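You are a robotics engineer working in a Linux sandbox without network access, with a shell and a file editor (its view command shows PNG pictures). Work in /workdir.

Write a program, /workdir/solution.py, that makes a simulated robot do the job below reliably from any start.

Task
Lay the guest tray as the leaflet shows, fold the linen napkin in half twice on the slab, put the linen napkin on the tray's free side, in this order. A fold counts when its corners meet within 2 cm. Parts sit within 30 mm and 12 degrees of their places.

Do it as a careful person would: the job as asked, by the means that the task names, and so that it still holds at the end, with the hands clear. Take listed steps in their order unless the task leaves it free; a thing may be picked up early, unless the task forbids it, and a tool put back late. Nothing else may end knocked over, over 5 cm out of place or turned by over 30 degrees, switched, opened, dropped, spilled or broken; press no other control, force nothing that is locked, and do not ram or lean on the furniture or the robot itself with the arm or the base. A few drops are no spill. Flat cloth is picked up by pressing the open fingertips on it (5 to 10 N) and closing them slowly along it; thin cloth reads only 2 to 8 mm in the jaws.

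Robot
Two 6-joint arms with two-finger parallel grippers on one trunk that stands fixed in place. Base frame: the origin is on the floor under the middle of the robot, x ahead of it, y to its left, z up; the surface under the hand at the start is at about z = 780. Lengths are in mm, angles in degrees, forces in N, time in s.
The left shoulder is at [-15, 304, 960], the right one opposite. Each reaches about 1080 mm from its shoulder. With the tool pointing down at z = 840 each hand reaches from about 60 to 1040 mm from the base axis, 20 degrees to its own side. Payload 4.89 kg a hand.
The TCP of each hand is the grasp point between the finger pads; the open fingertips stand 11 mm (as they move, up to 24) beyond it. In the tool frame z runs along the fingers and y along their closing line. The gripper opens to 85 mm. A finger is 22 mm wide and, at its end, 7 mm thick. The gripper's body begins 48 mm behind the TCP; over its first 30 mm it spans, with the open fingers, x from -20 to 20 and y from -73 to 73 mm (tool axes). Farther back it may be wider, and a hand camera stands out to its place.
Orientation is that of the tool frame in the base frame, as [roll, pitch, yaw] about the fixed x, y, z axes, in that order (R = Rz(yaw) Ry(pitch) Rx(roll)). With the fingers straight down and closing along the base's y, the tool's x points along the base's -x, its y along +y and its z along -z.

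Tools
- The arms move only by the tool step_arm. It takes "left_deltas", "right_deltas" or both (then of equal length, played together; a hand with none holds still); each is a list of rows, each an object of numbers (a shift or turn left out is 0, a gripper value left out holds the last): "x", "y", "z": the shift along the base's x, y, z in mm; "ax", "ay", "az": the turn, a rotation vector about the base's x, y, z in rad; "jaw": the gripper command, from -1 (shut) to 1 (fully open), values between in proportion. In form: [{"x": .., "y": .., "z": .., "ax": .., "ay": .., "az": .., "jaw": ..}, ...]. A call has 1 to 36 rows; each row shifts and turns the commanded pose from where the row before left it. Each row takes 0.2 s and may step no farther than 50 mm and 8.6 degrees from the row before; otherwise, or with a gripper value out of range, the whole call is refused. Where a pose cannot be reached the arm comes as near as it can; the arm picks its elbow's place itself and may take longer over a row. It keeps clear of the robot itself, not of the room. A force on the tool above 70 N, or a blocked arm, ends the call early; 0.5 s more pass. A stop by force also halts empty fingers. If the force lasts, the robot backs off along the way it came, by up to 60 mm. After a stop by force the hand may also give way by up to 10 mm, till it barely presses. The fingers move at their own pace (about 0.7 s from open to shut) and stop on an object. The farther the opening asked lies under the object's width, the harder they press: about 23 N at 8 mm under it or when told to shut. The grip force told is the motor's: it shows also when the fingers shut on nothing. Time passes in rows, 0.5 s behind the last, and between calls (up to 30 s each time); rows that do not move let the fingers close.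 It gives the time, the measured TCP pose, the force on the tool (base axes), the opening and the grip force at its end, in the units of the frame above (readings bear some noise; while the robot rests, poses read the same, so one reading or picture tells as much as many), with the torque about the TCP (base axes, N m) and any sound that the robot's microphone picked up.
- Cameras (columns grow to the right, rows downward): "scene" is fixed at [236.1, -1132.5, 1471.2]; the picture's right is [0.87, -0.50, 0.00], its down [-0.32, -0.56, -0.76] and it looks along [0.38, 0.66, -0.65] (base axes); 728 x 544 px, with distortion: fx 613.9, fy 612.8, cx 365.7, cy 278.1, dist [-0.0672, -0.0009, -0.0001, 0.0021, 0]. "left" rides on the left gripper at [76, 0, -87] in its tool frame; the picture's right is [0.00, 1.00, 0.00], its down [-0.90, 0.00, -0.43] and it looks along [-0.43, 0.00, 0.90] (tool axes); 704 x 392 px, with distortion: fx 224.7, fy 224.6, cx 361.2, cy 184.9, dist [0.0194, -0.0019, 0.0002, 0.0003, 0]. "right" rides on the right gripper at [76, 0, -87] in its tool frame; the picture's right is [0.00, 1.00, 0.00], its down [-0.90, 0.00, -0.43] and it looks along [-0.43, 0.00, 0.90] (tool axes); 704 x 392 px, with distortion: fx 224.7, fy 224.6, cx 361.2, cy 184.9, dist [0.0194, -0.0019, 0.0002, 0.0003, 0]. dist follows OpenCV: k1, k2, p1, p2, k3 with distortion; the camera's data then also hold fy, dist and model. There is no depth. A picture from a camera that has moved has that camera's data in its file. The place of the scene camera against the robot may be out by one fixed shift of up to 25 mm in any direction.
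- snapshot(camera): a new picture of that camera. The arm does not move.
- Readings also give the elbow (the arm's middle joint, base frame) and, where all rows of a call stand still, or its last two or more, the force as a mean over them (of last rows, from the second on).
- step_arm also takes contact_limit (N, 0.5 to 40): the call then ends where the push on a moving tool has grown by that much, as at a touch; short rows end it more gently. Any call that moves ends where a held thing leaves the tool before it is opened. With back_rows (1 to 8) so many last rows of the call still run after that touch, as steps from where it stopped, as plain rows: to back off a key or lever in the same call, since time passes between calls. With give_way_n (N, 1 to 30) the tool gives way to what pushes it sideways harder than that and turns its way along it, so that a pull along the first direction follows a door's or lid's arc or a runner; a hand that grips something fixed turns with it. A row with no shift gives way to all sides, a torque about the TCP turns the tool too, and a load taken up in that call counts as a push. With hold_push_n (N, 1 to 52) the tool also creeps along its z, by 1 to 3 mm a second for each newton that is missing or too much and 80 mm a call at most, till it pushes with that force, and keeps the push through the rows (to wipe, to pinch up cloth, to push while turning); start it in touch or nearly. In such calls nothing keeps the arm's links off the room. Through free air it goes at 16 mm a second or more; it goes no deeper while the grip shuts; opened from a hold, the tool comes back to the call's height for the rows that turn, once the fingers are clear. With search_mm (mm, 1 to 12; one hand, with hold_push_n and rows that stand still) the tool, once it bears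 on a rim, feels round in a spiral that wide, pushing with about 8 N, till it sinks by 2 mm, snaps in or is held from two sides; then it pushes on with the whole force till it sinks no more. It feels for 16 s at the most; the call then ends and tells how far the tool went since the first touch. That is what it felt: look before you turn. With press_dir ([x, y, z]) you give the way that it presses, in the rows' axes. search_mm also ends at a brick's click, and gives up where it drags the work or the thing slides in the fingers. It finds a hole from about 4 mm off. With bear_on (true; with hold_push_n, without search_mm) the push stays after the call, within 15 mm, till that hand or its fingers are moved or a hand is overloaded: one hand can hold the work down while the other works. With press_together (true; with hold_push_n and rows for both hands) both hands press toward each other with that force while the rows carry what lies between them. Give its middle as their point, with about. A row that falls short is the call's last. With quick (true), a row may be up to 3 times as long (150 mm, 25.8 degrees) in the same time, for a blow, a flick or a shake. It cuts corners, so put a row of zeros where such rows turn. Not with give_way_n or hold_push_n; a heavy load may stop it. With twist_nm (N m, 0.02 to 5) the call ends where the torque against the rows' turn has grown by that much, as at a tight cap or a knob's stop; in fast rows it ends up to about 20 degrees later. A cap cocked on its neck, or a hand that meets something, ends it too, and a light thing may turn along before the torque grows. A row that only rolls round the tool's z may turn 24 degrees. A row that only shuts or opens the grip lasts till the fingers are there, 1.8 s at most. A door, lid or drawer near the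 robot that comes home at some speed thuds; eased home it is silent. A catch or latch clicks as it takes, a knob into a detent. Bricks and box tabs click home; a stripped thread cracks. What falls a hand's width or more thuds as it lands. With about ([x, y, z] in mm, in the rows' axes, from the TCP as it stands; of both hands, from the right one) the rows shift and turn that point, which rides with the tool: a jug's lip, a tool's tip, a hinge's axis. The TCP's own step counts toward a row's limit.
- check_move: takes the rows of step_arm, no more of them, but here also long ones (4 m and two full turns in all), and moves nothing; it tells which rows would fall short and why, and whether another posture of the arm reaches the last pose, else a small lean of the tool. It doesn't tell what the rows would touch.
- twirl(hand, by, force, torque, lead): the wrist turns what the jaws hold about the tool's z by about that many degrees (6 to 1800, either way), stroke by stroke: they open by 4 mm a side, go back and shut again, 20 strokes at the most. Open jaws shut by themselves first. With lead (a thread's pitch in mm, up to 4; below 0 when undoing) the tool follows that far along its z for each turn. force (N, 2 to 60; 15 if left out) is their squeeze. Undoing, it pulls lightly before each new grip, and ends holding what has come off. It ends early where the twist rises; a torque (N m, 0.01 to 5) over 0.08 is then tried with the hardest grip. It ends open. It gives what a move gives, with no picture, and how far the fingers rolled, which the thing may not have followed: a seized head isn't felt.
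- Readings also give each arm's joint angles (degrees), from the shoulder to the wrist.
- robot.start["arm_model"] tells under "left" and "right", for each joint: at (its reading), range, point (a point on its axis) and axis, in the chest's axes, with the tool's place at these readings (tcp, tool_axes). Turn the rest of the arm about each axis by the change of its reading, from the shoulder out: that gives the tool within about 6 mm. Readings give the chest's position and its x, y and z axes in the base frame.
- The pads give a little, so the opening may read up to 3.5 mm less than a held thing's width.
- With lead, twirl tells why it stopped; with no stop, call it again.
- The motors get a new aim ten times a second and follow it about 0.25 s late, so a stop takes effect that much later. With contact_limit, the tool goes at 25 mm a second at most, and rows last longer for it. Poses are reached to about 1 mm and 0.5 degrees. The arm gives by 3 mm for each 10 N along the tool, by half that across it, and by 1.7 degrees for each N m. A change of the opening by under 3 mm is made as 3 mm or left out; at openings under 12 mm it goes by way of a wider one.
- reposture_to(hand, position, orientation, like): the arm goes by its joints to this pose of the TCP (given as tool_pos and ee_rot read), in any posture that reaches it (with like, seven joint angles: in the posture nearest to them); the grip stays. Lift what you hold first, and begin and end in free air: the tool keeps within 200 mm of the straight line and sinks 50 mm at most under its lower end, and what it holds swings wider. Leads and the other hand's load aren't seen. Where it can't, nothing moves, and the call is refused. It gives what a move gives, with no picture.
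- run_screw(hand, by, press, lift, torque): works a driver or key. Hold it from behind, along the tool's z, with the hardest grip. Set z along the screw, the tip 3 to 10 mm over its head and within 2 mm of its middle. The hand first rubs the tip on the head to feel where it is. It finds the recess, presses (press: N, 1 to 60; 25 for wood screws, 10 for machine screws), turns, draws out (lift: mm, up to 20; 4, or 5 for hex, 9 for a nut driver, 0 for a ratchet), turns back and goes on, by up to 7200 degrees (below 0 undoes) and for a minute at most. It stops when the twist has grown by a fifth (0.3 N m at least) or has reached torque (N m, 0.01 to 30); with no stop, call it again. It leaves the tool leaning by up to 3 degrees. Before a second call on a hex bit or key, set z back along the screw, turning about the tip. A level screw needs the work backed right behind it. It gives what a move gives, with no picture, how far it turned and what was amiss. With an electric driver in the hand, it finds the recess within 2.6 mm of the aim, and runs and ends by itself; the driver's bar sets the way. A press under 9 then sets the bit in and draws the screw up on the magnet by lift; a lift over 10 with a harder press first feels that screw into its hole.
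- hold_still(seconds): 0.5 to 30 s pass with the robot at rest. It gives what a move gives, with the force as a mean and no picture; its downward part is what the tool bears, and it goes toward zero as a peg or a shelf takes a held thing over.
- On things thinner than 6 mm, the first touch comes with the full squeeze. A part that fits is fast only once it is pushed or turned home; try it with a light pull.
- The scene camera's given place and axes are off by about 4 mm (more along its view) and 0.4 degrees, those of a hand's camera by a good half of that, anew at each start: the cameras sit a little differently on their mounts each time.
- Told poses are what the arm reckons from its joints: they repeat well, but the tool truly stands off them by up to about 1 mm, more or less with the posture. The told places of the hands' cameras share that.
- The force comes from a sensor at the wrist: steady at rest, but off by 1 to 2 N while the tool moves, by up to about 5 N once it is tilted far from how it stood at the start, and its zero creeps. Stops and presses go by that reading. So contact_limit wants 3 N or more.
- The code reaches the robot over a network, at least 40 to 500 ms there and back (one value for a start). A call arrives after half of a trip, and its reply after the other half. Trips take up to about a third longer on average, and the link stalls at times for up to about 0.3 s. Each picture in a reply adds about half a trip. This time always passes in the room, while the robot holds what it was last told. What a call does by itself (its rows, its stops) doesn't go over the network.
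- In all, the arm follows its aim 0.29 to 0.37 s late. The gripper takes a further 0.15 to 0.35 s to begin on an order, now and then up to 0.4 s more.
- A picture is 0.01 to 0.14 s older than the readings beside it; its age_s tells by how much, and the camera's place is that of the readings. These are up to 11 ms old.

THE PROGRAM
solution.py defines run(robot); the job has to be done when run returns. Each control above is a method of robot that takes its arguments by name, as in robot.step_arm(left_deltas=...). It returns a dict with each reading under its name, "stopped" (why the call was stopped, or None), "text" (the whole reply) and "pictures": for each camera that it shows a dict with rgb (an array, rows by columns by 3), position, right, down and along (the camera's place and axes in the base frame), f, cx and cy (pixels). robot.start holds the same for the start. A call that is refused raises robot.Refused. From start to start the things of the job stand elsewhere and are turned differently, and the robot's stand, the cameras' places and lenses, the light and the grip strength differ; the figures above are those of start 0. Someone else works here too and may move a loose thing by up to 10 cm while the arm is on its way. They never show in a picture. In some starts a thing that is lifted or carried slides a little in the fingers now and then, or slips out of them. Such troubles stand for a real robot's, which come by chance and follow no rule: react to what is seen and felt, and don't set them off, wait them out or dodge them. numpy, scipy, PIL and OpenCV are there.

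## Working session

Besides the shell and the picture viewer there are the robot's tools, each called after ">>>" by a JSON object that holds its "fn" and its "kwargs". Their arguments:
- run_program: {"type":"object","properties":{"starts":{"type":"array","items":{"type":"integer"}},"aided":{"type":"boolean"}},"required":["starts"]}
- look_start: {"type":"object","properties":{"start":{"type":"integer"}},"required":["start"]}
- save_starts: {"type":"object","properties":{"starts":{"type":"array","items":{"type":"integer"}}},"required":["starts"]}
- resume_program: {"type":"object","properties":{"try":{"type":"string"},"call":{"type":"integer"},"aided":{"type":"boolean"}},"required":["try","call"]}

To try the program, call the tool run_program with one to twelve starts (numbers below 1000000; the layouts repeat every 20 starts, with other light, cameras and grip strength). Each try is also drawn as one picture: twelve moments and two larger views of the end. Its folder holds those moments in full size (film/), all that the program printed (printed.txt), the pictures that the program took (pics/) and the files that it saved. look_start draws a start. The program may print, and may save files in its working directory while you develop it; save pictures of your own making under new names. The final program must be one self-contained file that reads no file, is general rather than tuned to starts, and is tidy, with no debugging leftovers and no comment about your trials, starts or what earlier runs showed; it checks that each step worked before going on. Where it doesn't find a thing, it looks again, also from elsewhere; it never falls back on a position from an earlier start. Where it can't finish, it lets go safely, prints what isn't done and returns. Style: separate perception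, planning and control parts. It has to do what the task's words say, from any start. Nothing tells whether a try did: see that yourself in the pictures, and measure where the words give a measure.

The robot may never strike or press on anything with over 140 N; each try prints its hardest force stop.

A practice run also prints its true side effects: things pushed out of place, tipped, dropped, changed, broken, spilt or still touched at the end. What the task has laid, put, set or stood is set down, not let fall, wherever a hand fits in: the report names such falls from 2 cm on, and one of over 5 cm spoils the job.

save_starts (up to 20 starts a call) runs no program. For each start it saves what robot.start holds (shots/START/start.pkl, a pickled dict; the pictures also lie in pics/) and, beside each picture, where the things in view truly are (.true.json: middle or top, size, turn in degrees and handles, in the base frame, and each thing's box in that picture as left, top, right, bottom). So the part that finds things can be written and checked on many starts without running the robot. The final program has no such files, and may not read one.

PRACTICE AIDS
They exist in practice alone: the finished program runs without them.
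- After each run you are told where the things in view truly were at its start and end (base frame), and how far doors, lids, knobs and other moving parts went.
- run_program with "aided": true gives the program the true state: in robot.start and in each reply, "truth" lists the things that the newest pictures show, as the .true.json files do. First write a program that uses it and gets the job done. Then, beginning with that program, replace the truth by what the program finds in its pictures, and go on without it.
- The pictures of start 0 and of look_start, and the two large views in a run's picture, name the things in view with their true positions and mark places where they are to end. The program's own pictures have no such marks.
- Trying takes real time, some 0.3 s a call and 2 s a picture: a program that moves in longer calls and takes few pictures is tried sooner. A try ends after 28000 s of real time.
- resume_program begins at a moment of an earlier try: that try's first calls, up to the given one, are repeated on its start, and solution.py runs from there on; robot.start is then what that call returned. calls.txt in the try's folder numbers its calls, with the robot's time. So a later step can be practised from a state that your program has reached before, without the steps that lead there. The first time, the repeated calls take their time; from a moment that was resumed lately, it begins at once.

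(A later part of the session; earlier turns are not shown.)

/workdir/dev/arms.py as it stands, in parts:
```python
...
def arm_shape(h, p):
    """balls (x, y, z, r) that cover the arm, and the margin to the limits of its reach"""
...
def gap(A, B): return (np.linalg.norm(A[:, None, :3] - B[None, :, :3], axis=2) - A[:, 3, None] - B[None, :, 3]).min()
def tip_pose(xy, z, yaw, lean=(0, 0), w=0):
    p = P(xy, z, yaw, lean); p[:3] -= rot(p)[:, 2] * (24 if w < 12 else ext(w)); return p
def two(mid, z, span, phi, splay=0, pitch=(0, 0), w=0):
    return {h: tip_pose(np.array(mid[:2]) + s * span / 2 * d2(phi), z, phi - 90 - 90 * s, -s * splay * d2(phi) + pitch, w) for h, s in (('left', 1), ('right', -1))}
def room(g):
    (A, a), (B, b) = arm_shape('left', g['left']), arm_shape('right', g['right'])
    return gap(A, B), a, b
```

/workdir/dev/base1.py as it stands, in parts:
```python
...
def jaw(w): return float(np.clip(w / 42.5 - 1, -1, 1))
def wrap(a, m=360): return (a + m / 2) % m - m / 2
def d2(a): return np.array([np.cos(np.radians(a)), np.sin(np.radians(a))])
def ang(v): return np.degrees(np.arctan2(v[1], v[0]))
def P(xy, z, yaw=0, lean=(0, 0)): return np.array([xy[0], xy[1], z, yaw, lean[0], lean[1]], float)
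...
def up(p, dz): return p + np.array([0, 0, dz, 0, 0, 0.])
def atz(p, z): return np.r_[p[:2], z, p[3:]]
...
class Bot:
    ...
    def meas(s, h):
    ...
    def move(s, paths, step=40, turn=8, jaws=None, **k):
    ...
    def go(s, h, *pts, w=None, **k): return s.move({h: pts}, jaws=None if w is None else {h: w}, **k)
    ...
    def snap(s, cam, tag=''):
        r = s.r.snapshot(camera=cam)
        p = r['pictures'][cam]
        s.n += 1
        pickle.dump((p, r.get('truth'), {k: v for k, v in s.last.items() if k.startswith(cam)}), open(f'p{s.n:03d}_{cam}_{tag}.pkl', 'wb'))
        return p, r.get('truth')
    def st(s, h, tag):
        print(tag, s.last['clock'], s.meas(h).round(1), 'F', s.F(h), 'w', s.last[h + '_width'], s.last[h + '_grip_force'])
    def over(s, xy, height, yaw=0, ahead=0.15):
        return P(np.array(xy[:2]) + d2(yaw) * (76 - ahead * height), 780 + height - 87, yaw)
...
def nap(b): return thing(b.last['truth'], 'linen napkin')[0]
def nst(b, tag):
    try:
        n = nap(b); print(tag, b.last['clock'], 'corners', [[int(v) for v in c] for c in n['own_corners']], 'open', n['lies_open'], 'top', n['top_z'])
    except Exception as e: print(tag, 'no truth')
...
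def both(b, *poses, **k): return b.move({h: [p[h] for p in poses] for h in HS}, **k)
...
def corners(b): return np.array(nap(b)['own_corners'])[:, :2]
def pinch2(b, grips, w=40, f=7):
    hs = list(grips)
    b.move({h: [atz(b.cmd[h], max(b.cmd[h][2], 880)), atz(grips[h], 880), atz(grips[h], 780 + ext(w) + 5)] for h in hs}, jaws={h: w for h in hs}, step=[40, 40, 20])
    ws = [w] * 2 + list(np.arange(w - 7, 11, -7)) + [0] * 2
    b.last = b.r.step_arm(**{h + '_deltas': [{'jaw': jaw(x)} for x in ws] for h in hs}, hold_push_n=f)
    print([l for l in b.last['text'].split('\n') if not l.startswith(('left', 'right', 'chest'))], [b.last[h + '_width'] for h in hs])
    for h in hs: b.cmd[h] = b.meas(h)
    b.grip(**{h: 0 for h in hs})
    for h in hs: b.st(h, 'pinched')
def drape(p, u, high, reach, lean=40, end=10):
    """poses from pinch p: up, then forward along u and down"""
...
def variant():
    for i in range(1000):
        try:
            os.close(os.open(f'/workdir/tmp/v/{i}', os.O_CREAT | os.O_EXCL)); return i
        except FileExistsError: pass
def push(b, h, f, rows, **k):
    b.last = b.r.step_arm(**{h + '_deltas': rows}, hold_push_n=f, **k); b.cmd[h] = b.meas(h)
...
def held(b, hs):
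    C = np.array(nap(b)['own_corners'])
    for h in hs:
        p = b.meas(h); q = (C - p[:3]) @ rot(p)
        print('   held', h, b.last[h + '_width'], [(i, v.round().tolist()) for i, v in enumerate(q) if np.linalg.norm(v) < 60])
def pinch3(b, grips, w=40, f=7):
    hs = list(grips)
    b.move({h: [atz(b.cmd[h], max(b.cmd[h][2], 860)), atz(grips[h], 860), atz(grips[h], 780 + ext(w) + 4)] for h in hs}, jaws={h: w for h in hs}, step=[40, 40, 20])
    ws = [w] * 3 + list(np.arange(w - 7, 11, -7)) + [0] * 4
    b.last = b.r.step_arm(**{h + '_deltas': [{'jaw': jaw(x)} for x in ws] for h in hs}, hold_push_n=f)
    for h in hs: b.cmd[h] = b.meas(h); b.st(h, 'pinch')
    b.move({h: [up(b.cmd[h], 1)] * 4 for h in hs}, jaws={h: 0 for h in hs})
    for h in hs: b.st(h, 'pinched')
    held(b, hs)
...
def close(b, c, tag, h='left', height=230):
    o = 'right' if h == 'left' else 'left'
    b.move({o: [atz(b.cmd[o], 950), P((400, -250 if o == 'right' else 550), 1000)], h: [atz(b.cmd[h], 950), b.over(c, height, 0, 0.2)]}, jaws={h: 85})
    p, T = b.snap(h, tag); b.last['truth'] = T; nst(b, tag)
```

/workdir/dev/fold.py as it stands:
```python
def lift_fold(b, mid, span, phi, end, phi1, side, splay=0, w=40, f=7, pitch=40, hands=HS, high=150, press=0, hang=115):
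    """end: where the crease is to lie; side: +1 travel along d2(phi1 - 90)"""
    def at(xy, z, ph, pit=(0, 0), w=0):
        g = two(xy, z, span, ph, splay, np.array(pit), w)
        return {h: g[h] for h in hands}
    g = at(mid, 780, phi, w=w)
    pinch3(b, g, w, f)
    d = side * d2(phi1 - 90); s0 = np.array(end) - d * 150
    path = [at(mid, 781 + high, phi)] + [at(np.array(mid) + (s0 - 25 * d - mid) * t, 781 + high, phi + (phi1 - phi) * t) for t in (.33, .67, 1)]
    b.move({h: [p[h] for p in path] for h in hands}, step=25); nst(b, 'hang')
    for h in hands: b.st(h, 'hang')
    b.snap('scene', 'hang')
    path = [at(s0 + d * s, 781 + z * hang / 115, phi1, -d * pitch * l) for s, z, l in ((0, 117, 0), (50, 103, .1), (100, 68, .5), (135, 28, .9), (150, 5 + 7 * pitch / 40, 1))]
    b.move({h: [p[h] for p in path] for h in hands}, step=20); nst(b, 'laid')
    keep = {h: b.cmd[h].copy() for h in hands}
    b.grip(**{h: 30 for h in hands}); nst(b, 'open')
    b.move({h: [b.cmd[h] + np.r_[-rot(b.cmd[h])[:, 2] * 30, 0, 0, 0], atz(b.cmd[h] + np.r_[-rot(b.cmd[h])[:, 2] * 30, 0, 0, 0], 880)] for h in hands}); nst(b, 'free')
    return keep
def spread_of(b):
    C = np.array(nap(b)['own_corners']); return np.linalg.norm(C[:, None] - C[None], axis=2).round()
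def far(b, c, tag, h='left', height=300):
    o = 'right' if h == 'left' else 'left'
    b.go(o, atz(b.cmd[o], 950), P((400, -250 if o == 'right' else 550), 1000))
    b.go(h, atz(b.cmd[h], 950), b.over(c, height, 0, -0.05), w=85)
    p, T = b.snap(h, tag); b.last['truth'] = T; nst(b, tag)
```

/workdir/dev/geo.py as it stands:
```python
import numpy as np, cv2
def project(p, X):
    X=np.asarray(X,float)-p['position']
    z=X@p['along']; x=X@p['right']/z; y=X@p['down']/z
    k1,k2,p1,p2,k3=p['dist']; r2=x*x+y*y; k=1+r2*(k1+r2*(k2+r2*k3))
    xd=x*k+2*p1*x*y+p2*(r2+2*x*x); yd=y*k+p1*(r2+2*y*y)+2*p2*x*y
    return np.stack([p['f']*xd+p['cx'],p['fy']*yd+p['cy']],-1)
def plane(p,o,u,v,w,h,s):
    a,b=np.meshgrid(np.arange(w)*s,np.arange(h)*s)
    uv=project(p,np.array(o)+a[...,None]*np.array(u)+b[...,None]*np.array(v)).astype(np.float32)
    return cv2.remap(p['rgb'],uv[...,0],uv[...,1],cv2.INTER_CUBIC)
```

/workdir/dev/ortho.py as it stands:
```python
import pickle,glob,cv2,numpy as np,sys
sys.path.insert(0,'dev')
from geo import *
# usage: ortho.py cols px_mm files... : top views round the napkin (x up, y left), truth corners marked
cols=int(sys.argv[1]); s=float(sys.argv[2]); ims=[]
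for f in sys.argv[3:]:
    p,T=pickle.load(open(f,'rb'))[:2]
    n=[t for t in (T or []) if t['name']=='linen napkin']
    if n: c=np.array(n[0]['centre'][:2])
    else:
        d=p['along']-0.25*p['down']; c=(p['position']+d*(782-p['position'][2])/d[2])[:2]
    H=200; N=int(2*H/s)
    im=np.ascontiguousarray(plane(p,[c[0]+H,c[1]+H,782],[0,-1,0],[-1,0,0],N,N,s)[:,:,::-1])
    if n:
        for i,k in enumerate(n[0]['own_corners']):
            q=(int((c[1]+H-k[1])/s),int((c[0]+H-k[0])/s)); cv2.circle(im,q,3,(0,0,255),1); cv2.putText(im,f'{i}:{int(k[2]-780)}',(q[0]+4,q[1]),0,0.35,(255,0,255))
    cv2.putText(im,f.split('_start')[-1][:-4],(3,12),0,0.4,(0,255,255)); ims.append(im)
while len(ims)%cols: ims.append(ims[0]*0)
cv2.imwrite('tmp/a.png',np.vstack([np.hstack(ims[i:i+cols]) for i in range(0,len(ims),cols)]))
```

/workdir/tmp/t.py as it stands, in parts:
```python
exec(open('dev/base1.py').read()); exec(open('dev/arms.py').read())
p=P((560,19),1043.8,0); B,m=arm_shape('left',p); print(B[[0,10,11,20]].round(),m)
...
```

View /workdir/tmp/a.png

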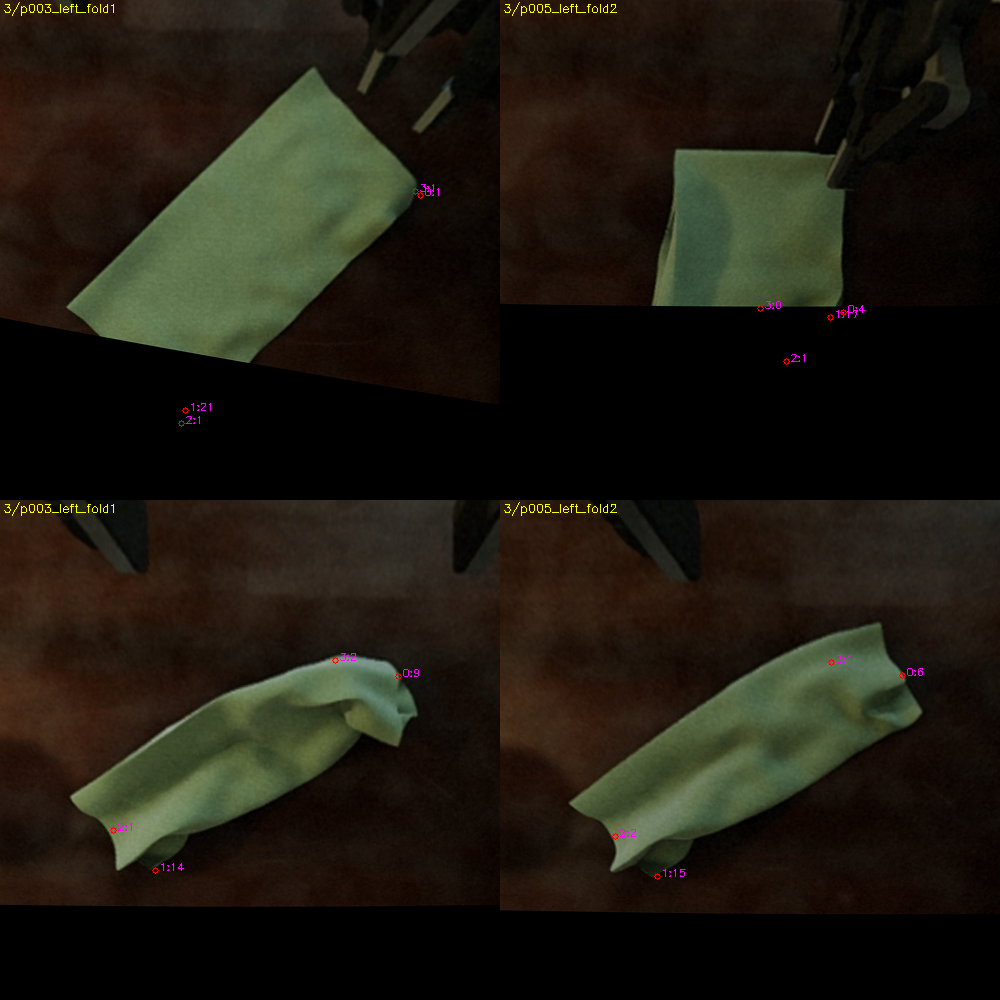

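```bash
cd /workdir
for r in 011 012 013; do echo == $r; grep -E "pinched|laid|free" runs/${r}_start3/printed.txt | cut -c1-170 | tail -14; done; head -20 runs/019_start3/printed.txt | cut -c1-200; tail -24 runs/019_start3/calls.txt | tr '\n' ';'
```

```text
== 011
pinched 217.3 [540.1 217.2 805.  -89.8  -0.5   0.1] F [-1.76 -0.13  6.76] w 1.7 28.9
pinched 226.5 [376.5  60.  805.1 -19.6  -0.1   0.1] F [1.82 2.69 6.78] w 3.6 4.3
laid 238.2 corners [[458, 67, 781], [461, 321, 802], [693, 325, 794], [698, 98, 796]] open 0.91 top 802.0
free 241.3 corners [[458, 67, 781], [461, 321, 802], [705, 328, 797], [710, 80, 792]] open 0.93 top 802.0
pinched 259.4 [694.3 314.4 805.7 -87.5   0.2   0.5] F [-1.37 -0.16  6.87] w 7.3 8.0
pinched 268.2 [697.8  94.  806.9  92.2   0.5   0. ] F [-0.17  0.49  6.86] w 5.9 10.5
pinched 298.7 [533.3 316.4 805.8   2.3   0.2   0. ] F [-0.28 -0.18  7.2 ] w 5.3 3.0
pinched 330.6 [536.6  85.3 806.2   2.1  -0.1   0.1] F [0.43 0.66 7.28] w 5.3 5.5
== 012
pinched 265.1 [586.9 310.7 805.  -89.8   0.1   0.3] F [-1.48 -0.36  6.87] w 2.0 28.8
pinched 265.1 [587.3  82.9 805.7  90.2   0.5  -0.4] F [-0.68  0.68  6.61] w 8.9 8.2
pinched 265.1 corners [[479, 60, 781], [480, 321, 802], [696, 330, 794], [699, 76, 792]] open 0.85 top 802.0
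pinched 285.9 [493.9 242.4 806.5  -0.2   0.2   0.1] F [ 1.32 -2.46  8.56] w 3.6 29.2
pinched 285.9 corners [[450, 130, 781], [517, 311, 781], [539, 345, 794], [655, 170, 791]] open 0.47 top 815.0
== 013
pinched 259.6 [587.  310.  805.3 -90.   -0.    0.3] F [-1.63 -0.55  6.92] w 2.0 27.9
pinched 259.6 [587.3  83.9 805.5  90.    0.3  -0.2] F [-1.54 -0.35  7.48] w 6.3 3.5
pinched 259.6 corners [[475, 64, 781], [479, 322, 802], [696, 328, 794], [698, 76, 792]] open 0.84 top 804.0
pinched 289.4 [555.2 191.9 805.8   0.1   0.5   0. ] F [ 0.61 -1.35  8.24] w 9.9 26.6
pinched 289.4 corners [[616, 79, 793], [592, 289, 781], [623, 310, 803], [618, 94, 808]] open 0.42 top 808.0
variant 0
pinch 296.5 [582.2 329.  805.3 -90.2  -0.1   0. ] F [-1.35 -0.06  6.99] w 2.3 3.7
pinch 296.5 [582.6 102.5 805.2  89.8   0.2  -0. ] F [-0.26  0.05  6.75] w 2.0 8.5
pinched 298.1 [582.2 329.  805.4 -90.2  -0.1   0. ] F [-1.21  0.07  5.02] w 2.3 3.7
pinched 298.1 [582.6 102.5 805.2  89.8   0.2  -0. ] F [0.02 0.02 6.87] w 2.0 8.8
   held left 2.3 []
   held right 2.0 []
hang 302.0 corners [[597, 61, 804], [398, 227, 818], [417, 257, 807], [605, 69, 807]] open 0.1 top 941.0
hang 302.0 [425.2 235.3 952.2 -45.1   0.    0.1] F [ 0.  -0.1  0.1] w 2.3 3.7
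hang 302.0 [585.   74.5 950.6 135.1   0.   -0.3] F [0.3 0.8 0. ] w 2.0 8.4
SHORT left [-40.7 -40.3  57.5   0.3  14.   14.1] ['w 10 (row 10: joint 3 at its end (1 is at the shoulder); short by 19.0 mm and 4.0 degrees)']
SHORT right [-51.9 -52.3  64.4   0.1  17.3  17. ] ['w 10 (row 10: joint 3 at its end (1 is at the shoulder); short by 19.0 mm and 4.0 degrees)']
laid 305.1 corners [[616, 82, 781], [442, 269, 797], [434, 275, 781], [623, 88, 781]] open 0.37 top 865.0
open 306.7 corners [[619, 84, 781], [447, 272, 801], [436, 275, 781], [622, 88, 781]] open 0.5 top 801.0
SHORT left [ 0.4 -0.2 17.3 -0.5  0.   0.1] ['row 1 (row 1: joint 3 at its end (1 is at the shoulder); short by 26.0 mm and 0.0 degrees)']
SHORT right [-6.  -6.1 -0.1  0.   0.   0. ] ['row 1 (row 1: joint 3 at its end (1 is at the shoulder); short by 26.0 mm and 0.0 degrees)']
free 307.7 corners [[619, 84, 781], [447, 272, 801], [436, 275, 781], [622, 88, 781]] open 0.5 top 801.0
SHORT right [ 266.8  406.2 -108.6  135.1  -10.6  -10.9] ['row 1 (row 1: joint 3 at its end (1 is at the shoulder); short by 24.0 mm and 0.0 degrees)']
SHORT left [-32.2  18.9  -9.6  -9.2  -2.7  -2.7] [' arm can: row 8 (row 8: the arm would meet the other arm; short by 9.0 mm and 2.0 degrees)']
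fold1 311.2 corners [[619, 84, 781], [447, 272, 801], [436, 275, 781], [622, 88, 781]] open 0.5 top 801.0
112 282.5 s step_arm;113 282.7 s snapshot;114 287.4 s step_arm;115 296.5 s step_arm;116 298.1 s step_arm;117 302.0 s step_arm;118 302.1 s snapshot;119 305.1 s step_arm;120 306.7 s step_arm;121 307.7 s step_arm;122 308.8 s step_arm;123 311.2 s step_arm;124 311.3 s snapshot;125 317.1 s step_arm;126 326.5 s step_arm;127 328.2 s step_arm;128 331.8 s step_arm;129 332.0 s snapshot;130 336.1 s step_arm;131 337.7 s step_arm;132 338.7 s step_arm;133 340.0 s step_arm;134 344.0 s step_arm;135 344.1 s snapshot;
```

```bash
cd /workdir && python3 - <<'EOF'
import pickle,cv2,numpy as np,glob
ims=[]
for f in sorted(glob.glob('runs/019_start3/p*scene*.pkl')):
    im=pickle.load(open(f,'rb'))[0]['rgb'][:,:,::-1]
    ims.append(cv2.resize((255*(im[0:250,0:330]/255.)**0.8).astype(np.uint8),None,fx=2,fy=2,interpolation=cv2.INTER_CUBIC))
cv2.imwrite('tmp/a.png',np.hstack(ims))
EOF
```

```text
(no output)
```

View /workdir/tmp/a.png

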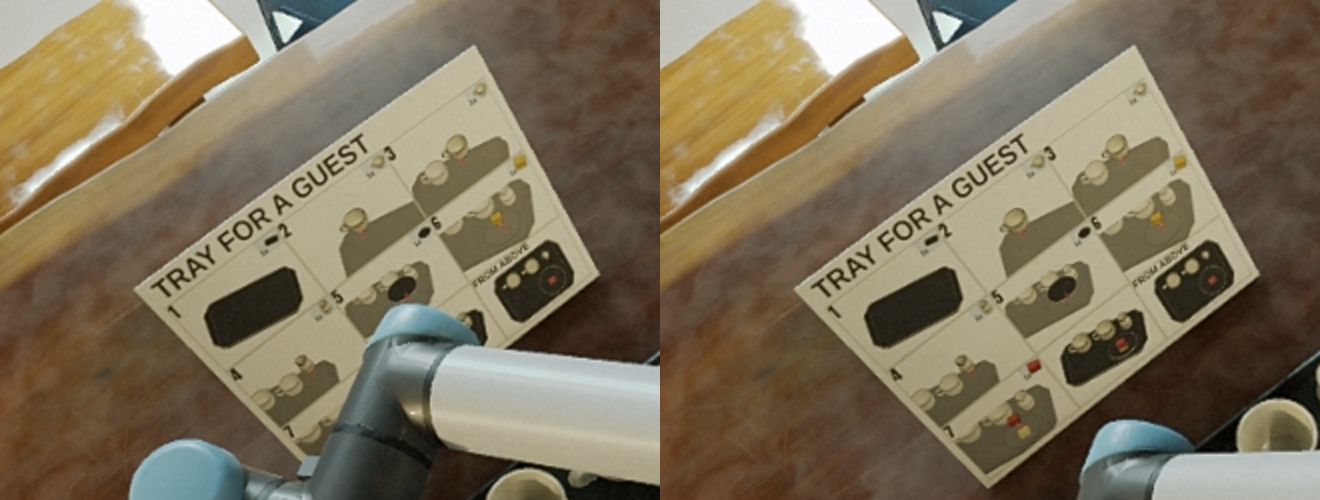

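```bash
cd /workdir && python3 - <<'EOF'
s=open('dev/fold.py').read()
s=s.replace("    b.snap('scene', 'hang')\n","").replace("    for h in hands: b.st(h, 'hang')\n","    print('w', [b.last[h + '_width'] for h in hands])\n")
s=s.replace("pitch=40, hands","pitch=25, hands")
s=s.replace("""    b.move({h: [p[h] for p in path] for h in hands}, step=20); nst(b, 'laid')""","""    if len(hands) == 2: print('room', np.min([room(p) for p in path], 0).round())
    b.move({h: [p[h] for p in path] for h in hands}, step=20); nst(b, 'laid')""")
s=s.replace("b.over(c, height, 0, -0.05)","b.over(c, height, 0, 0.2)")
open('dev/fold.py','w').write(s)
s=open('dev/base1.py').read()
s=s.replace("""    for h in hs: b.cmd[h] = b.meas(h); b.st(h, 'pinch')
""","""    for h in hs: b.cmd[h] = b.meas(h)
""").replace("""    for h in hs: b.st(h, 'pinched')
    held(b, hs)""","""    print('pinched', [(b.last[h + '_width'], b.last[h + '_grip_force']) for h in hs])""")
open('dev/base1.py','w').write(s)
EOF
cat > dev/c2.py <<'EOF'
def run(robot):
    b = Bot(robot); v = variant(); print('variant', v)
    b.last['truth'] = b.snap('left', 'flat')[1]
    C = corners(b); mid = C.mean(0); phi = ang(C[1] + C[2] - C[0] - C[3])
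    side = (1, -1)[v]; phi1 = (130, 100)[v]; d = side * d2(phi1 - 90); ctr = np.array([510, 190.])
    lift_fold(b, mid, 226, phi, ctr + 55 * d, phi1, side)
    far(b, ctr, 'fold1'); print(spread_of(b))
    C = corners(b); e = d2(phi1); L = C[np.argsort(C @ e)]; A, B = L[:2].mean(0), L[2:].mean(0)
    phi = ang(B - A) - 90; mid = (A + B) / 2 + side * d2(phi) * 63
    if v == 0: lift_fold(b, mid + side * d2(phi) * 6, 88, phi, ctr + 55 * d2(0), 90, 1, splay=13, f=9)
    else: lift_fold(b, mid + side * d2(phi) * 10, 0, phi, ctr + 55 * d2(0), 90, 1, hands=('left',), high=170)
    far(b, ctr, 'fold2'); print(spread_of(b))
    c = np.array(nap(b)['centre'][:2])
    b.go('left', P(c, 860, 0), P(c, 814, 0), w=0)
    push(b, 'left', 7, [{}] * 6); b.st('left', 'press')
    push(b, 'left', 7, [{'y': 3.0}] * 8); b.st('left', 'drag'); nst(b, 'drag')
    b.go('left', P(c, 860, 0))
EOF
rm -f tmp/v/*; cat dev/base1.py dev/arms.py dev/fold.py dev/c2.py > solution.py
```

```text
(no output)
```

>>> {"fn": "resume_program", "kwargs": {"try": "runs/015_start3", "call": 112, "aided": true}}

```text
start 3: the program ran to its end; ended at 346 s after 25 calls; force stops 0; side effects: none; picture: runs/021_start3/film.png
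truly, at the start (base frame, mm): guest tray middle [500.0, -210.0, 792.0], turned -90.0 degrees; teacup middle [754.0, -524.0, 811.0], turned -20.0 degrees; teacup middle [637.0, 139.0, 811.0], turned -175.0 degrees; creamer middle [724.0, -338.0, 813.0], turned -72.0 degrees; tea saucer middle [464.0, 150.0, 791.0], turned -92.0 degrees; wrapped tea cake middle [693.0, -261.0, 791.0], turned -104.0 degrees; wrapped rice cake middle [705.0, -176.0, 791.0], turned -112.0 degrees; linen napkin middle [424.0, -621.0, 797.0], its own corners [[438.0, -617.0, 781.0], [397.0, -699.0, 781.0], [471.0, -711.0, 781.0], [480.0, -490.0, 781.0]], 34% lying open; slab top [820.0, -100.0, 780.0], turned -90.0 degrees; tray's free side top [452.0, -125.0, 782.0], turned -90.0 degrees; leaflet middle [881.0, -160.0, 913.0], turned -88.0 degrees; tower post middle [580.0, -840.0, 894.0], turned -90.0 degrees
truly, at the end (base frame, mm): guest tray middle [500.0, -210.0, 792.0], turned -90.0 degrees; teacup middle [581.0, -229.0, 814.0], turned 91.0 degrees; teacup middle [581.0, -101.0, 814.0], turned 90.0 degrees; creamer middle [593.0, -341.0, 816.0], turned -91.0 degrees; tea saucer middle [447.0, -299.0, 794.0], turned -93.0 degrees; wrapped tea cake middle [447.0, -299.0, 800.0], turned -90.0 degrees; wrapped rice cake middle [446.0, -298.0, 822.0], turned -90.0 degrees; linen napkin middle [511.0, 207.0, 782.0], its own corners [[545.0, 70.0, 783.0], [389.0, 267.0, 802.0], [375.0, 265.0, 781.0], [547.0, 70.0, 781.0]], 51% lying open; slab top [820.0, -100.0, 780.0], turned -90.0 degrees; tray's free side top [452.0, -125.0, 782.0], turned -90.0 degrees; large cup middle [639.0, 608.0, 814.0], turned 58.0 degrees
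81]] open 0.5 top 802.0
SHORT left [ -0.3  -0.3 -43.7  -0.1  -0.2  -0. ] ['row 1 (row 1: joint 3 at its end (1 is at the shoulder); short by 21.0 mm and 0.0 degrees)']
SHORT right [ -7.1  -6.7 -63.9   0.1   0.2   0. ] ['row 1 (row 1: joint 3 at its end (1 is at the shoulder); short by 21.0 mm and 0.0 degrees)']
free 309.4 corners [[543, 48, 783], [386, 251, 802], [373, 251, 781], [545, 49, 781]] open 0.5 top 802.0
SHORT right [ 233.6  395.1 -161.6  130.1  -18.8  -15.9] ['row 1 (row 1: joint 3 at its end (1 is at the shoulder); short by 12.0 mm and 0.0 degrees)']
fold1 313.5 corners [[543, 48, 783], [386, 251, 802], [373, 251, 781], [545, 49, 781]] open 0.5 top 802.0
[[  0. 257. 265.   3.]
 [257.   0.  25. 258.]
 [265.  25.   0. 265.]
 [  3. 258. 265.   0.]]
SHORT left [-22.  -27.8 164.7 117.6   8.4   7. ] [' arm can: row 4 (row 4: the arm would meet the other arm; short by 6.0 mm and 4.0 degrees)']
SHORT right [136.8 -14.9  53.2  80.2 -25.5 -21.2] [' arm can: row 4 (row 4: the arm would meet the other arm; short by 6.0 mm and 4.0 degrees)']
pinched [(0.0, 23.5), (0.0, 22.8)]
SHORT left [141.4 -43.  -16.3  62.7  -1.7  11.2] [' arm can: row 1 (row 1: the arm would meet the other arm; short by 1.0 mm and 4.0 degrees)', 'arm can: row 1 (row 1: the arm would meet the other arm; short by 10.0 mm and 5.0 degrees)']
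SHORT right [ 211.    -1.9 -130.1   28.2  -15.   -25.7] [' arm can: row 1 (row 1: the arm would meet the other arm; short by 1.0 mm and 4.0 degrees)', 'arm can: row 1 (row 1: the arm would meet the other arm; short by 10.0 mm and 5.0 degrees)']
hang 322.2 corners [[543, 48, 783], [386, 251, 802], [373, 251, 781], [545, 49, 781]] open 0.5 top 802.0
w [0.0, 0.0]
room [ 20.  70. 107.]
laid 327.8 corners [[543, 48, 783], [386, 251, 802], [373, 251, 781], [545, 49, 781]] open 0.5 top 802.0
open 329.4 corners [[544, 48, 783], [387, 250, 801], [373, 250, 781], [546, 49, 781]] open 0.51 top 801.0
free 330.8 corners [[545, 48, 783], [387, 249, 801], [374, 249, 781], [547, 48, 781]] open 0.51 top 801.0
fold2 338.1 corners [[545, 48, 783], [387, 249, 801], [374, 249, 781], [547, 48, 781]] open 0.51 top 801.0
[[  0. 256. 264.   3.]
 [256.   0.  24. 258.]
 [264.  24.   0. 265.]
 [  3. 258. 265.   0.]]
press 342.4 [510.9 187.  805.3   0.    0.    0.1] F [-0.65  0.17  3.86] w 0.0 22.8
drag 344.8 [511.  209.9 805.3   0.1   0.1  -0.1] F [ 0.9 -2.7  7. ] w 0.0 23.4
drag 344.8 corners [[545, 70, 783], [389, 267, 802], [375, 265, 781], [547, 70, 781]] open 0.51 top 802.0
```

>>> {"fn": "resume_program", "kwargs": {"try": "runs/015_start3", "call": 112, "aided": true}}

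```text
start 3: the program ran to its end; ended at 357 s after 25 calls; force stops 0; side effects: none; picture: runs/022_start3/film.png
truly, at the start (base frame, mm): guest tray middle [500.0, -210.0, 792.0], turned -90.0 degrees; teacup middle [754.0, -524.0, 811.0], turned -20.0 degrees; teacup middle [637.0, 139.0, 811.0], turned -175.0 degrees; creamer middle [724.0, -338.0, 813.0], turned -72.0 degrees; tea saucer middle [464.0, 150.0, 791.0], turned -92.0 degrees; wrapped tea cake middle [693.0, -261.0, 791.0], turned -104.0 degrees; wrapped rice cake middle [705.0, -176.0, 791.0], turned -112.0 degrees; linen napkin middle [424.0, -621.0, 797.0], its own corners [[438.0, -617.0, 781.0], [397.0, -699.0, 781.0], [471.0, -711.0, 781.0], [480.0, -490.0, 781.0]], 34% lying open; slab top [820.0, -100.0, 780.0], turned -90.0 degrees; tray's free side top [452.0, -125.0, 782.0], turned -90.0 degrees; leaflet middle [881.0, -160.0, 913.0], turned -88.0 degrees; tower post middle [580.0, -840.0, 894.0], turned -90.0 degrees
truly, at the end (base frame, mm): guest tray middle [500.0, -210.0, 792.0], turned -90.0 degrees; teacup middle [581.0, -229.0, 814.0], turned 91.0 degrees; teacup middle [581.0, -101.0, 814.0], turned 90.0 degrees; creamer middle [593.0, -341.0, 816.0], turned -91.0 degrees; tea saucer middle [447.0, -299.0, 794.0], turned -93.0 degrees; wrapped tea cake middle [447.0, -299.0, 800.0], turned -90.0 degrees; wrapped rice cake middle [446.0, -298.0, 822.0], turned -90.0 degrees; linen napkin middle [490.0, 204.0, 787.0], its own corners [[435.0, 146.0, 782.0], [419.0, 190.0, 781.0], [441.0, 291.0, 784.0], [456.0, 279.0, 785.0]], 33% lying open; slab top [820.0, -100.0, 780.0], turned -90.0 degrees; tray's free side top [452.0, -125.0, 782.0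], turned -90.0 degrees; large cup middle [639.0, 608.0, 814.0], turned 58.0 degrees
variant 1
pinched [(2.3, 4.0), (2.0, 8.3)]
hang 300.8 corners [[652, 83, 804], [581, 331, 817], [613, 344, 807], [662, 83, 808]] open 0.09 top 941.0
w [2.3, 2.0]
room [102. -66. 122.]
laid 304.6 corners [[584, 66, 793], [531, 304, 781], [553, 333, 790], [587, 76, 812]] open 0.48 top 812.0
open 306.2 corners [[585, 66, 793], [531, 304, 781], [553, 333, 790], [588, 77, 812]] open 0.5 top 812.0
free 307.7 corners [[585, 66, 793], [531, 304, 781], [553, 333, 790], [588, 77, 812]] open 0.5 top 812.0
fold1 314.9 corners [[585, 66, 793], [531, 304, 781], [553, 333, 790], [588, 77, 812]] open 0.5 top 812.0
[[  0. 244. 269.  22.]
 [244.   0.  37. 236.]
 [269.  37.   0. 259.]
 [ 22. 236. 259.   0.]]
pinched [(2.0, 4.8)]
hang 336.9 corners [[433, 157, 781], [411, 179, 789], [370, 255, 818], [421, 238, 818]] open 0.13 top 962.0
w [2.0]
laid 340.7 corners [[440, 155, 783], [414, 170, 781], [441, 269, 783], [457, 257, 784]] open 0.32 top 824.0
open 342.3 corners [[440, 155, 783], [414, 170, 781], [440, 270, 783], [456, 257, 783]] open 0.32 top 823.0
free 343.8 corners [[440, 155, 783], [414, 170, 781], [440, 270, 783], [456, 257, 783]] open 0.32 top 823.0
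fold2 349.1 corners [[440, 155, 783], [414, 170, 781], [440, 270, 783], [456, 257, 783]] open 0.32 top 823.0
[[  0.  30. 115. 103.]
 [ 30.   0. 103.  97.]
 [115. 103.   0.  21.]
 [103.  97.  21.   0.]]
press 353.4 [489.4 184.8 806.   -0.    0.2  -0.4] F [ 0.07 -0.51  4.68] w 0.0 23.4
drag 355.8 [489.4 208.2 805.9  -0.    0.3  -0.5] F [-0.1 -2.9  7.1] w 0.0 23.0
drag 355.8 corners [[435, 146, 782], [419, 190, 781], [441, 291, 784], [457, 279, 785]] open 0.32 top 809.0
```

```bash
cd /workdir; python3 dev/ortho.py 2 0.8 runs/021_start3/p*fold*.pkl runs/022_start3/p*fold*.pkl
```

```text
(no output)
```

View /workdir/tmp/a.png

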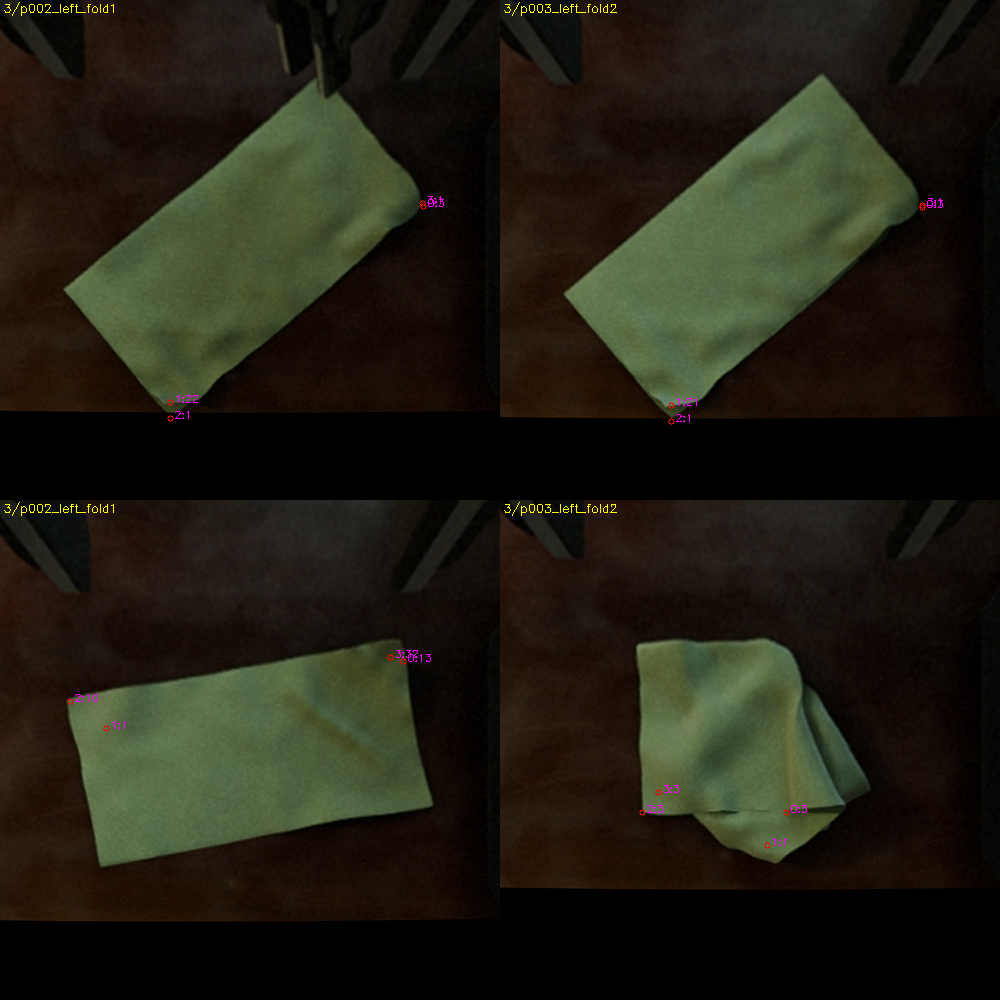

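```bash
cd /workdir && grep room runs/021_start3/printed.txt; python3 - <<'EOF'
s=open('dev/fold.py').read()
old=s[s.index("    b.move({h: [b.cmd[h] + np.r_[-rot"):s.index("    return keep")]
s=s.replace(old,"""    path = [at(np.array(end), 815, phi1, -d * pitch), at(np.array(end), 860, phi1)]
    b.move({h: [p[h] for p in path] for h in hands}); nst(b, 'free')
""")
s=s.replace("b.go(o, atz(b.cmd[o], 950), P((400, -250 if o == 'right' else 550), 1000))","b.go(o, P((420, -100 if o == 'right' else 550), 1000, b.cmd[o][3]))")
open('dev/fold.py','w').write(s)
EOF
cat > dev/c2.py <<'EOF'
def run(robot):
    b = Bot(robot); v = variant(); print('variant', v)
    b.last['truth'] = b.snap('left', 'flat')[1]
    def press(h, i, a, inside, f, n):
        c = corners(b)[i]; p = P(c - d2(a) * inside, 812, wrap(a + 90, 180))
        b.go(h, atz(b.cmd[h], max(b.cmd[h][2], 850)), atz(p, 850), p, w=0, step=[40, 40, 10])
        push(b, h, f, [{}] * n); z = nap(b)['own_corners'][i]
        b.go(h, atz(p, 850)); print('press', i, inside, f, n, z, nap(b)['own_corners'][i])
    for ins in (4, 18, 32): press('left', 1, 135, ins, 15, 6)
    press('left', 3, -45, 5, 15, 25)
    b.go('left', P((580, 330), 900, -90))
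    C = corners(b); mid = C.mean(0); phi = ang(C[1] + C[2] - C[0] - C[3])
    side = 1; phi1 = 100; d = side * d2(phi1 - 90); ctr = np.array([520, 190.])
    lift_fold(b, mid, 226, phi, ctr + 55 * d, phi1, side, pitch=10)
    far(b, ctr, 'fold1'); print(spread_of(b))
    C = corners(b); e = d2(phi1); L = C[np.argsort(C @ e)]; A, B = L[:2].mean(0), L[2:].mean(0)
    for t, w, f in ((.5, 75, 8), (.2, 45, 16), (.78, 60, 14)):
        pinch3(b, {'left': P(A + (B - A) * t + d * 30, 0, 10)}, w, f)
        p = b.cmd['left']; b.go('left', up(p, 15)); b.st('left', f'test {w} {f}')
        b.go('left', up(p, 2)); push(b, 'left', 5, [{}] * 3 + [{'jaw': jaw(x)} for x in np.arange(14, w + 1, 7)] + [{}] * 3); b.go('left', atz(p, 860))
    far(b, ctr, 'fold2'); print(spread_of(b))
EOF
rm -f tmp/v/*; cat dev/base1.py dev/arms.py dev/fold.py dev/c2.py > solution.py
```

```text
room [102.  66.  -9.]
room [ 20.  70. 107.]
```

>>> {"fn": "resume_program", "kwargs": {"try": "runs/015_start3", "call": 112, "aided": true}}

```text
start 3: the program ran to its end; ended at 409 s after 48 calls; force stops 0; side effects: none; picture: runs/023_start3/film.png
truly, at the start (base frame, mm): guest tray middle [500.0, -210.0, 792.0], turned -90.0 degrees; teacup middle [754.0, -524.0, 811.0], turned -20.0 degrees; teacup middle [637.0, 139.0, 811.0], turned -175.0 degrees; creamer middle [724.0, -338.0, 813.0], turned -72.0 degrees; tea saucer middle [464.0, 150.0, 791.0], turned -92.0 degrees; wrapped tea cake middle [693.0, -261.0, 791.0], turned -104.0 degrees; wrapped rice cake middle [705.0, -176.0, 791.0], turned -112.0 degrees; linen napkin middle [424.0, -621.0, 797.0], its own corners [[438.0, -617.0, 781.0], [397.0, -699.0, 781.0], [471.0, -711.0, 781.0], [480.0, -490.0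, 781.0]], 34% lying open; slab top [820.0, -100.0, 780.0], turned -90.0 degrees; tray's free side top [452.0, -125.0, 782.0], turned -90.0 degrees; leaflet middle [881.0, -160.0, 913.0], turned -88.0 degrees; tower post middle [580.0, -840.0, 894.0], turned -90.0 degrees
truly, at the end (base frame, mm): guest tray middle [500.0, -210.0, 792.0], turned -90.0 degrees; teacup middle [581.0, -229.0, 814.0], turned 91.0 degrees; teacup middle [581.0, -101.0, 814.0], turned 90.0 degrees; creamer middle [593.0, -341.0, 816.0], turned -91.0 degrees; tea saucer middle [447.0, -299.0, 794.0], turned -93.0 degrees; linen napkin middle [507.0, 193.0, 784.0], its own corners [[451.0, 70.0, 788.0], [439.0, 301.0, 797.0], [430.0, 307.0, 781.0], [460.0, 58.0, 781.0]], 47% lying open; slab top [820.0, -100.0, 780.0], turned -90.0 degrees; tray's free side top [452.0, -125.0, 782.0], turned -90.0 degrees
variant 0
press 1 4 15 6 [448.0, 345.0, 780.0] [448.0, 345.0, 791.0]
press 1 18 15 6 [447.0, 344.0, 791.0] [448.0, 344.0, 791.0]
SHORT left [-0.8 -0.2 -6.   0.4 -0.1  0.1] []
press 1 32 15 6 [449.0, 342.0, 793.0] [448.0, 344.0, 791.0]
SHORT left [-0.5  0.5 -7.6 -0.1  0.1 -0.1] []
press 3 5 15 25 [718.0, 84.0, 780.0] [714.0, 86.0, 791.0]
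pinched [(2.0, 9.1), (2.3, 3.1)]
hang 336.2 corners [[421, 38, 806], [363, 292, 812], [392, 301, 807], [431, 38, 808]] open 0.1 top 941.0
w [2.0, 1.7]
room [102.  71. 131.]
laid 340.1 corners [[477, 49, 784], [437, 307, 796], [432, 309, 781], [480, 48, 783]] open 0.48 top 797.0
open 341.7 corners [[477, 50, 783], [436, 307, 795], [432, 309, 781], [479, 48, 783]] open 0.5 top 797.0
free 343.3 corners [[477, 50, 784], [436, 307, 795], [432, 309, 781], [479, 48, 783]] open 0.5 top 797.0
fold1 349.1 corners [[477, 50, 784], [436, 307, 795], [432, 309, 781], [479, 48, 783]] open 0.5 top 797.0
[[  0. 260. 263.   3.]
 [260.   0.  15. 263.]
 [263.  15.   0. 265.]
 [  3. 263. 265.   0.]]
pinched [(3.3, 9.1)]
test 75 8 364.1 [484.4 183.  818.6   9.8   0.6  -0.1] F [-0.2 -0.2 -0.3] w 2.6 8.8
pinched [(7.6, 21.2)]
SHORT left [-1.8  1.2 -6.6  0.  -0.5  0.3] []
test 45 16 380.2 [498.2 106.9 815.1  10.2   0.1   0. ] F [ 0.3 -0.3 -0.4] w 7.6 20.9
pinched [(2.6, 26.2)]
test 60 14 398.1 [472.8 256.  816.    9.6  -0.4  -0.2] F [ 0.  -0.1 -0.8] w 2.6 26.6
fold2 408.5 corners [[451, 70, 788], [439, 301, 797], [430, 307, 781], [460, 58, 781]] open 0.47 top 799.0
[[  0. 231. 238.  17.]
 [231.   0.  19. 244.]
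 [238.  19.   0. 251.]
 [ 17. 244. 251.   0.]]
```

```bash
cd /workdir; python3 dev/ortho.py 2 0.8 runs/023_start3/p*fold*.pkl
```

```text
(no output)
```

View /workdir/tmp/a.png

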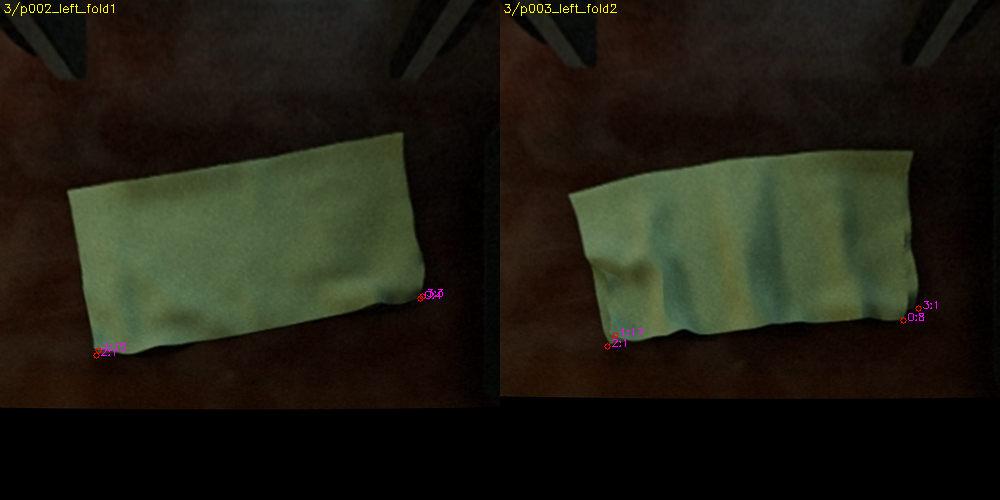

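```bash
cd /workdir
grep -n snapshot runs/023_start3/calls.txt | tail -4
cat > tmp/t.py <<'EOF'
exec(open('dev/base1.py').read()); exec(open('dev/arms.py').read())
for span,splay in ((90,13),(96,12),(80,16)):
    print(span,splay,[ (phi,)+tuple(int(v) for v in room(two((520,190),z,span,phi,splay))) for phi in (10,190) for z in (781,930)])
EOF
python3 tmp/t.py
```

```text
93:93 207.6 s snapshot
113:113 282.7 s snapshot
136:136 349.3 s snapshot
160:160 408.7 s snapshot
90 13 [(10, 23, 23, 222), (10, 23, 23, 188), (190, 23, 71, 56), (190, 23, 128, 28)]
96 12 [(10, 22, 23, 221), (10, 22, 23, 186), (190, 25, 72, 57), (190, 25, 130, 30)]
80 16 [(10, 27, 22, 227), (10, 27, 22, 195), (190, 27, 64, 55), (190, 27, 119, 21)]
```

```bash
cd /workdir && cat > dev/c2.py <<'EOF'
def run(robot):
    b = Bot(robot); v = variant(); print('variant', v)
    b.last['truth'] = b.snap('left', 'flat')[1]
    ctr = np.array([520, 190.]); side = 1
    C = corners(b); e = d2(100); L = C[np.argsort(C @ e)]; A, B = L[:2].mean(0), L[2:].mean(0)
    phi = ang(B - A) - 90; mid = (A + B) / 2 + side * d2(phi) * 64
    if v == 0:
        g = two(mid, 950, 300, 60, 13); b.go('left', up(b.cmd['left'], 0), g['left']); b.go('right', g['right'])
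        both(b, two(mid, 900, 150, phi, 13))
        lift_fold(b, mid, 92, phi, ctr + 55 * d2(0), 90, 1, splay=13, w=70, f=9, pitch=10, hang=108)
    else: lift_fold(b, mid, 0, phi, ctr + 55 * d2(0), 90, 1, hands=('left',), w=80, f=12, pitch=10, high=160, hang=105)
    far(b, ctr, 'fold2'); print(spread_of(b))
    if spread_of(b).max() < 35:
        C = corners(b); c = np.array(nap(b)['centre'][:2])
        lift_fold(b, np.array([C[:, 0].mean() + 112, c[1]]), 0, 90, ctr + 55 * d2(0), 90, 1, hands=('left',), w=44, f=9, pitch=10, high=160, hang=105)
        far(b, ctr, 'fold3'); print(spread_of(b))
EOF
rm -f tmp/v/*; cat dev/base1.py dev/arms.py dev/fold.py dev/c2.py > solution.py
```

```text
(no output)
```

>>> {"fn": "resume_program", "kwargs": {"try": "runs/023_start3", "call": 135, "aided": true}}

```text
start 3: the program ran to its end; ended at 392 s after 14 calls; force stops 0; side effects: none; picture: runs/024_start3/film.png
truly, at the start (base frame, mm): guest tray middle [500.0, -210.0, 792.0], turned -90.0 degrees; teacup middle [754.0, -524.0, 811.0], turned -20.0 degrees; teacup middle [637.0, 139.0, 811.0], turned -175.0 degrees; creamer middle [724.0, -338.0, 813.0], turned -72.0 degrees; tea saucer middle [464.0, 150.0, 791.0], turned -92.0 degrees; wrapped tea cake middle [693.0, -261.0, 791.0], turned -104.0 degrees; wrapped rice cake middle [705.0, -176.0, 791.0], turned -112.0 degrees; linen napkin middle [424.0, -621.0, 797.0], its own corners [[438.0, -617.0, 781.0], [397.0, -699.0, 781.0], [471.0, -711.0, 781.0], [480.0, -490.0, 781.0]], 34% lying open; slab top [820.0, -100.0, 780.0], turned -90.0 degrees; tray's free side top [452.0, -125.0, 782.0], turned -90.0 degrees; leaflet middle [881.0, -160.0, 913.0], turned -88.0 degrees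; tower post middle [580.0, -840.0, 894.0], turned -90.0 degrees
truly, at the end (base frame, mm): guest tray middle [500.0, -210.0, 792.0], turned -90.0 degrees; teacup middle [581.0, -229.0, 814.0], turned 91.0 degrees; teacup middle [581.0, -101.0, 814.0], turned 90.0 degrees; creamer middle [593.0, -341.0, 816.0], turned -91.0 degrees; tea saucer middle [447.0, -299.0, 794.0], turned -93.0 degrees; linen napkin middle [525.0, 192.0, 784.0], its own corners [[466.0, 124.0, 783.0], [466.0, 135.0, 801.0], [461.0, 133.0, 782.0], [453.0, 161.0, 786.0]], 26% lying open; slab top [820.0, -100.0, 780.0], turned -90.0 degrees; tray's free side top [452.0, -125.0, 782.0], turned -90.0 degrees
variant 0
pinched [(3.6, 7.8), (3.3, 4.5)]
hang 379.0 corners [[404, 125, 820], [374, 135, 822], [399, 130, 818], [402, 154, 797]] open 0.06 top 953.0
w [3.3, 3.3]
room [ 25.  74. 157.]
laid 383.0 corners [[469, 124, 785], [471, 137, 805], [465, 133, 783], [456, 160, 786]] open 0.23 top 810.0
open 384.6 corners [[466, 124, 783], [466, 135, 801], [461, 133, 781], [453, 161, 786]] open 0.25 top 803.0
free 386.1 corners [[466, 124, 783], [466, 135, 801], [461, 133, 782], [453, 161, 786]] open 0.26 top 801.0
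fold2 392.1 corners [[466, 124, 783], [466, 135, 801], [461, 133, 782], [453, 161, 786]] open 0.26 top 801.0
[[ 0. 21. 10. 39.]
 [21.  0. 20. 33.]
 [10. 20.  0. 29.]
 [39. 33. 29.  0.]]
```

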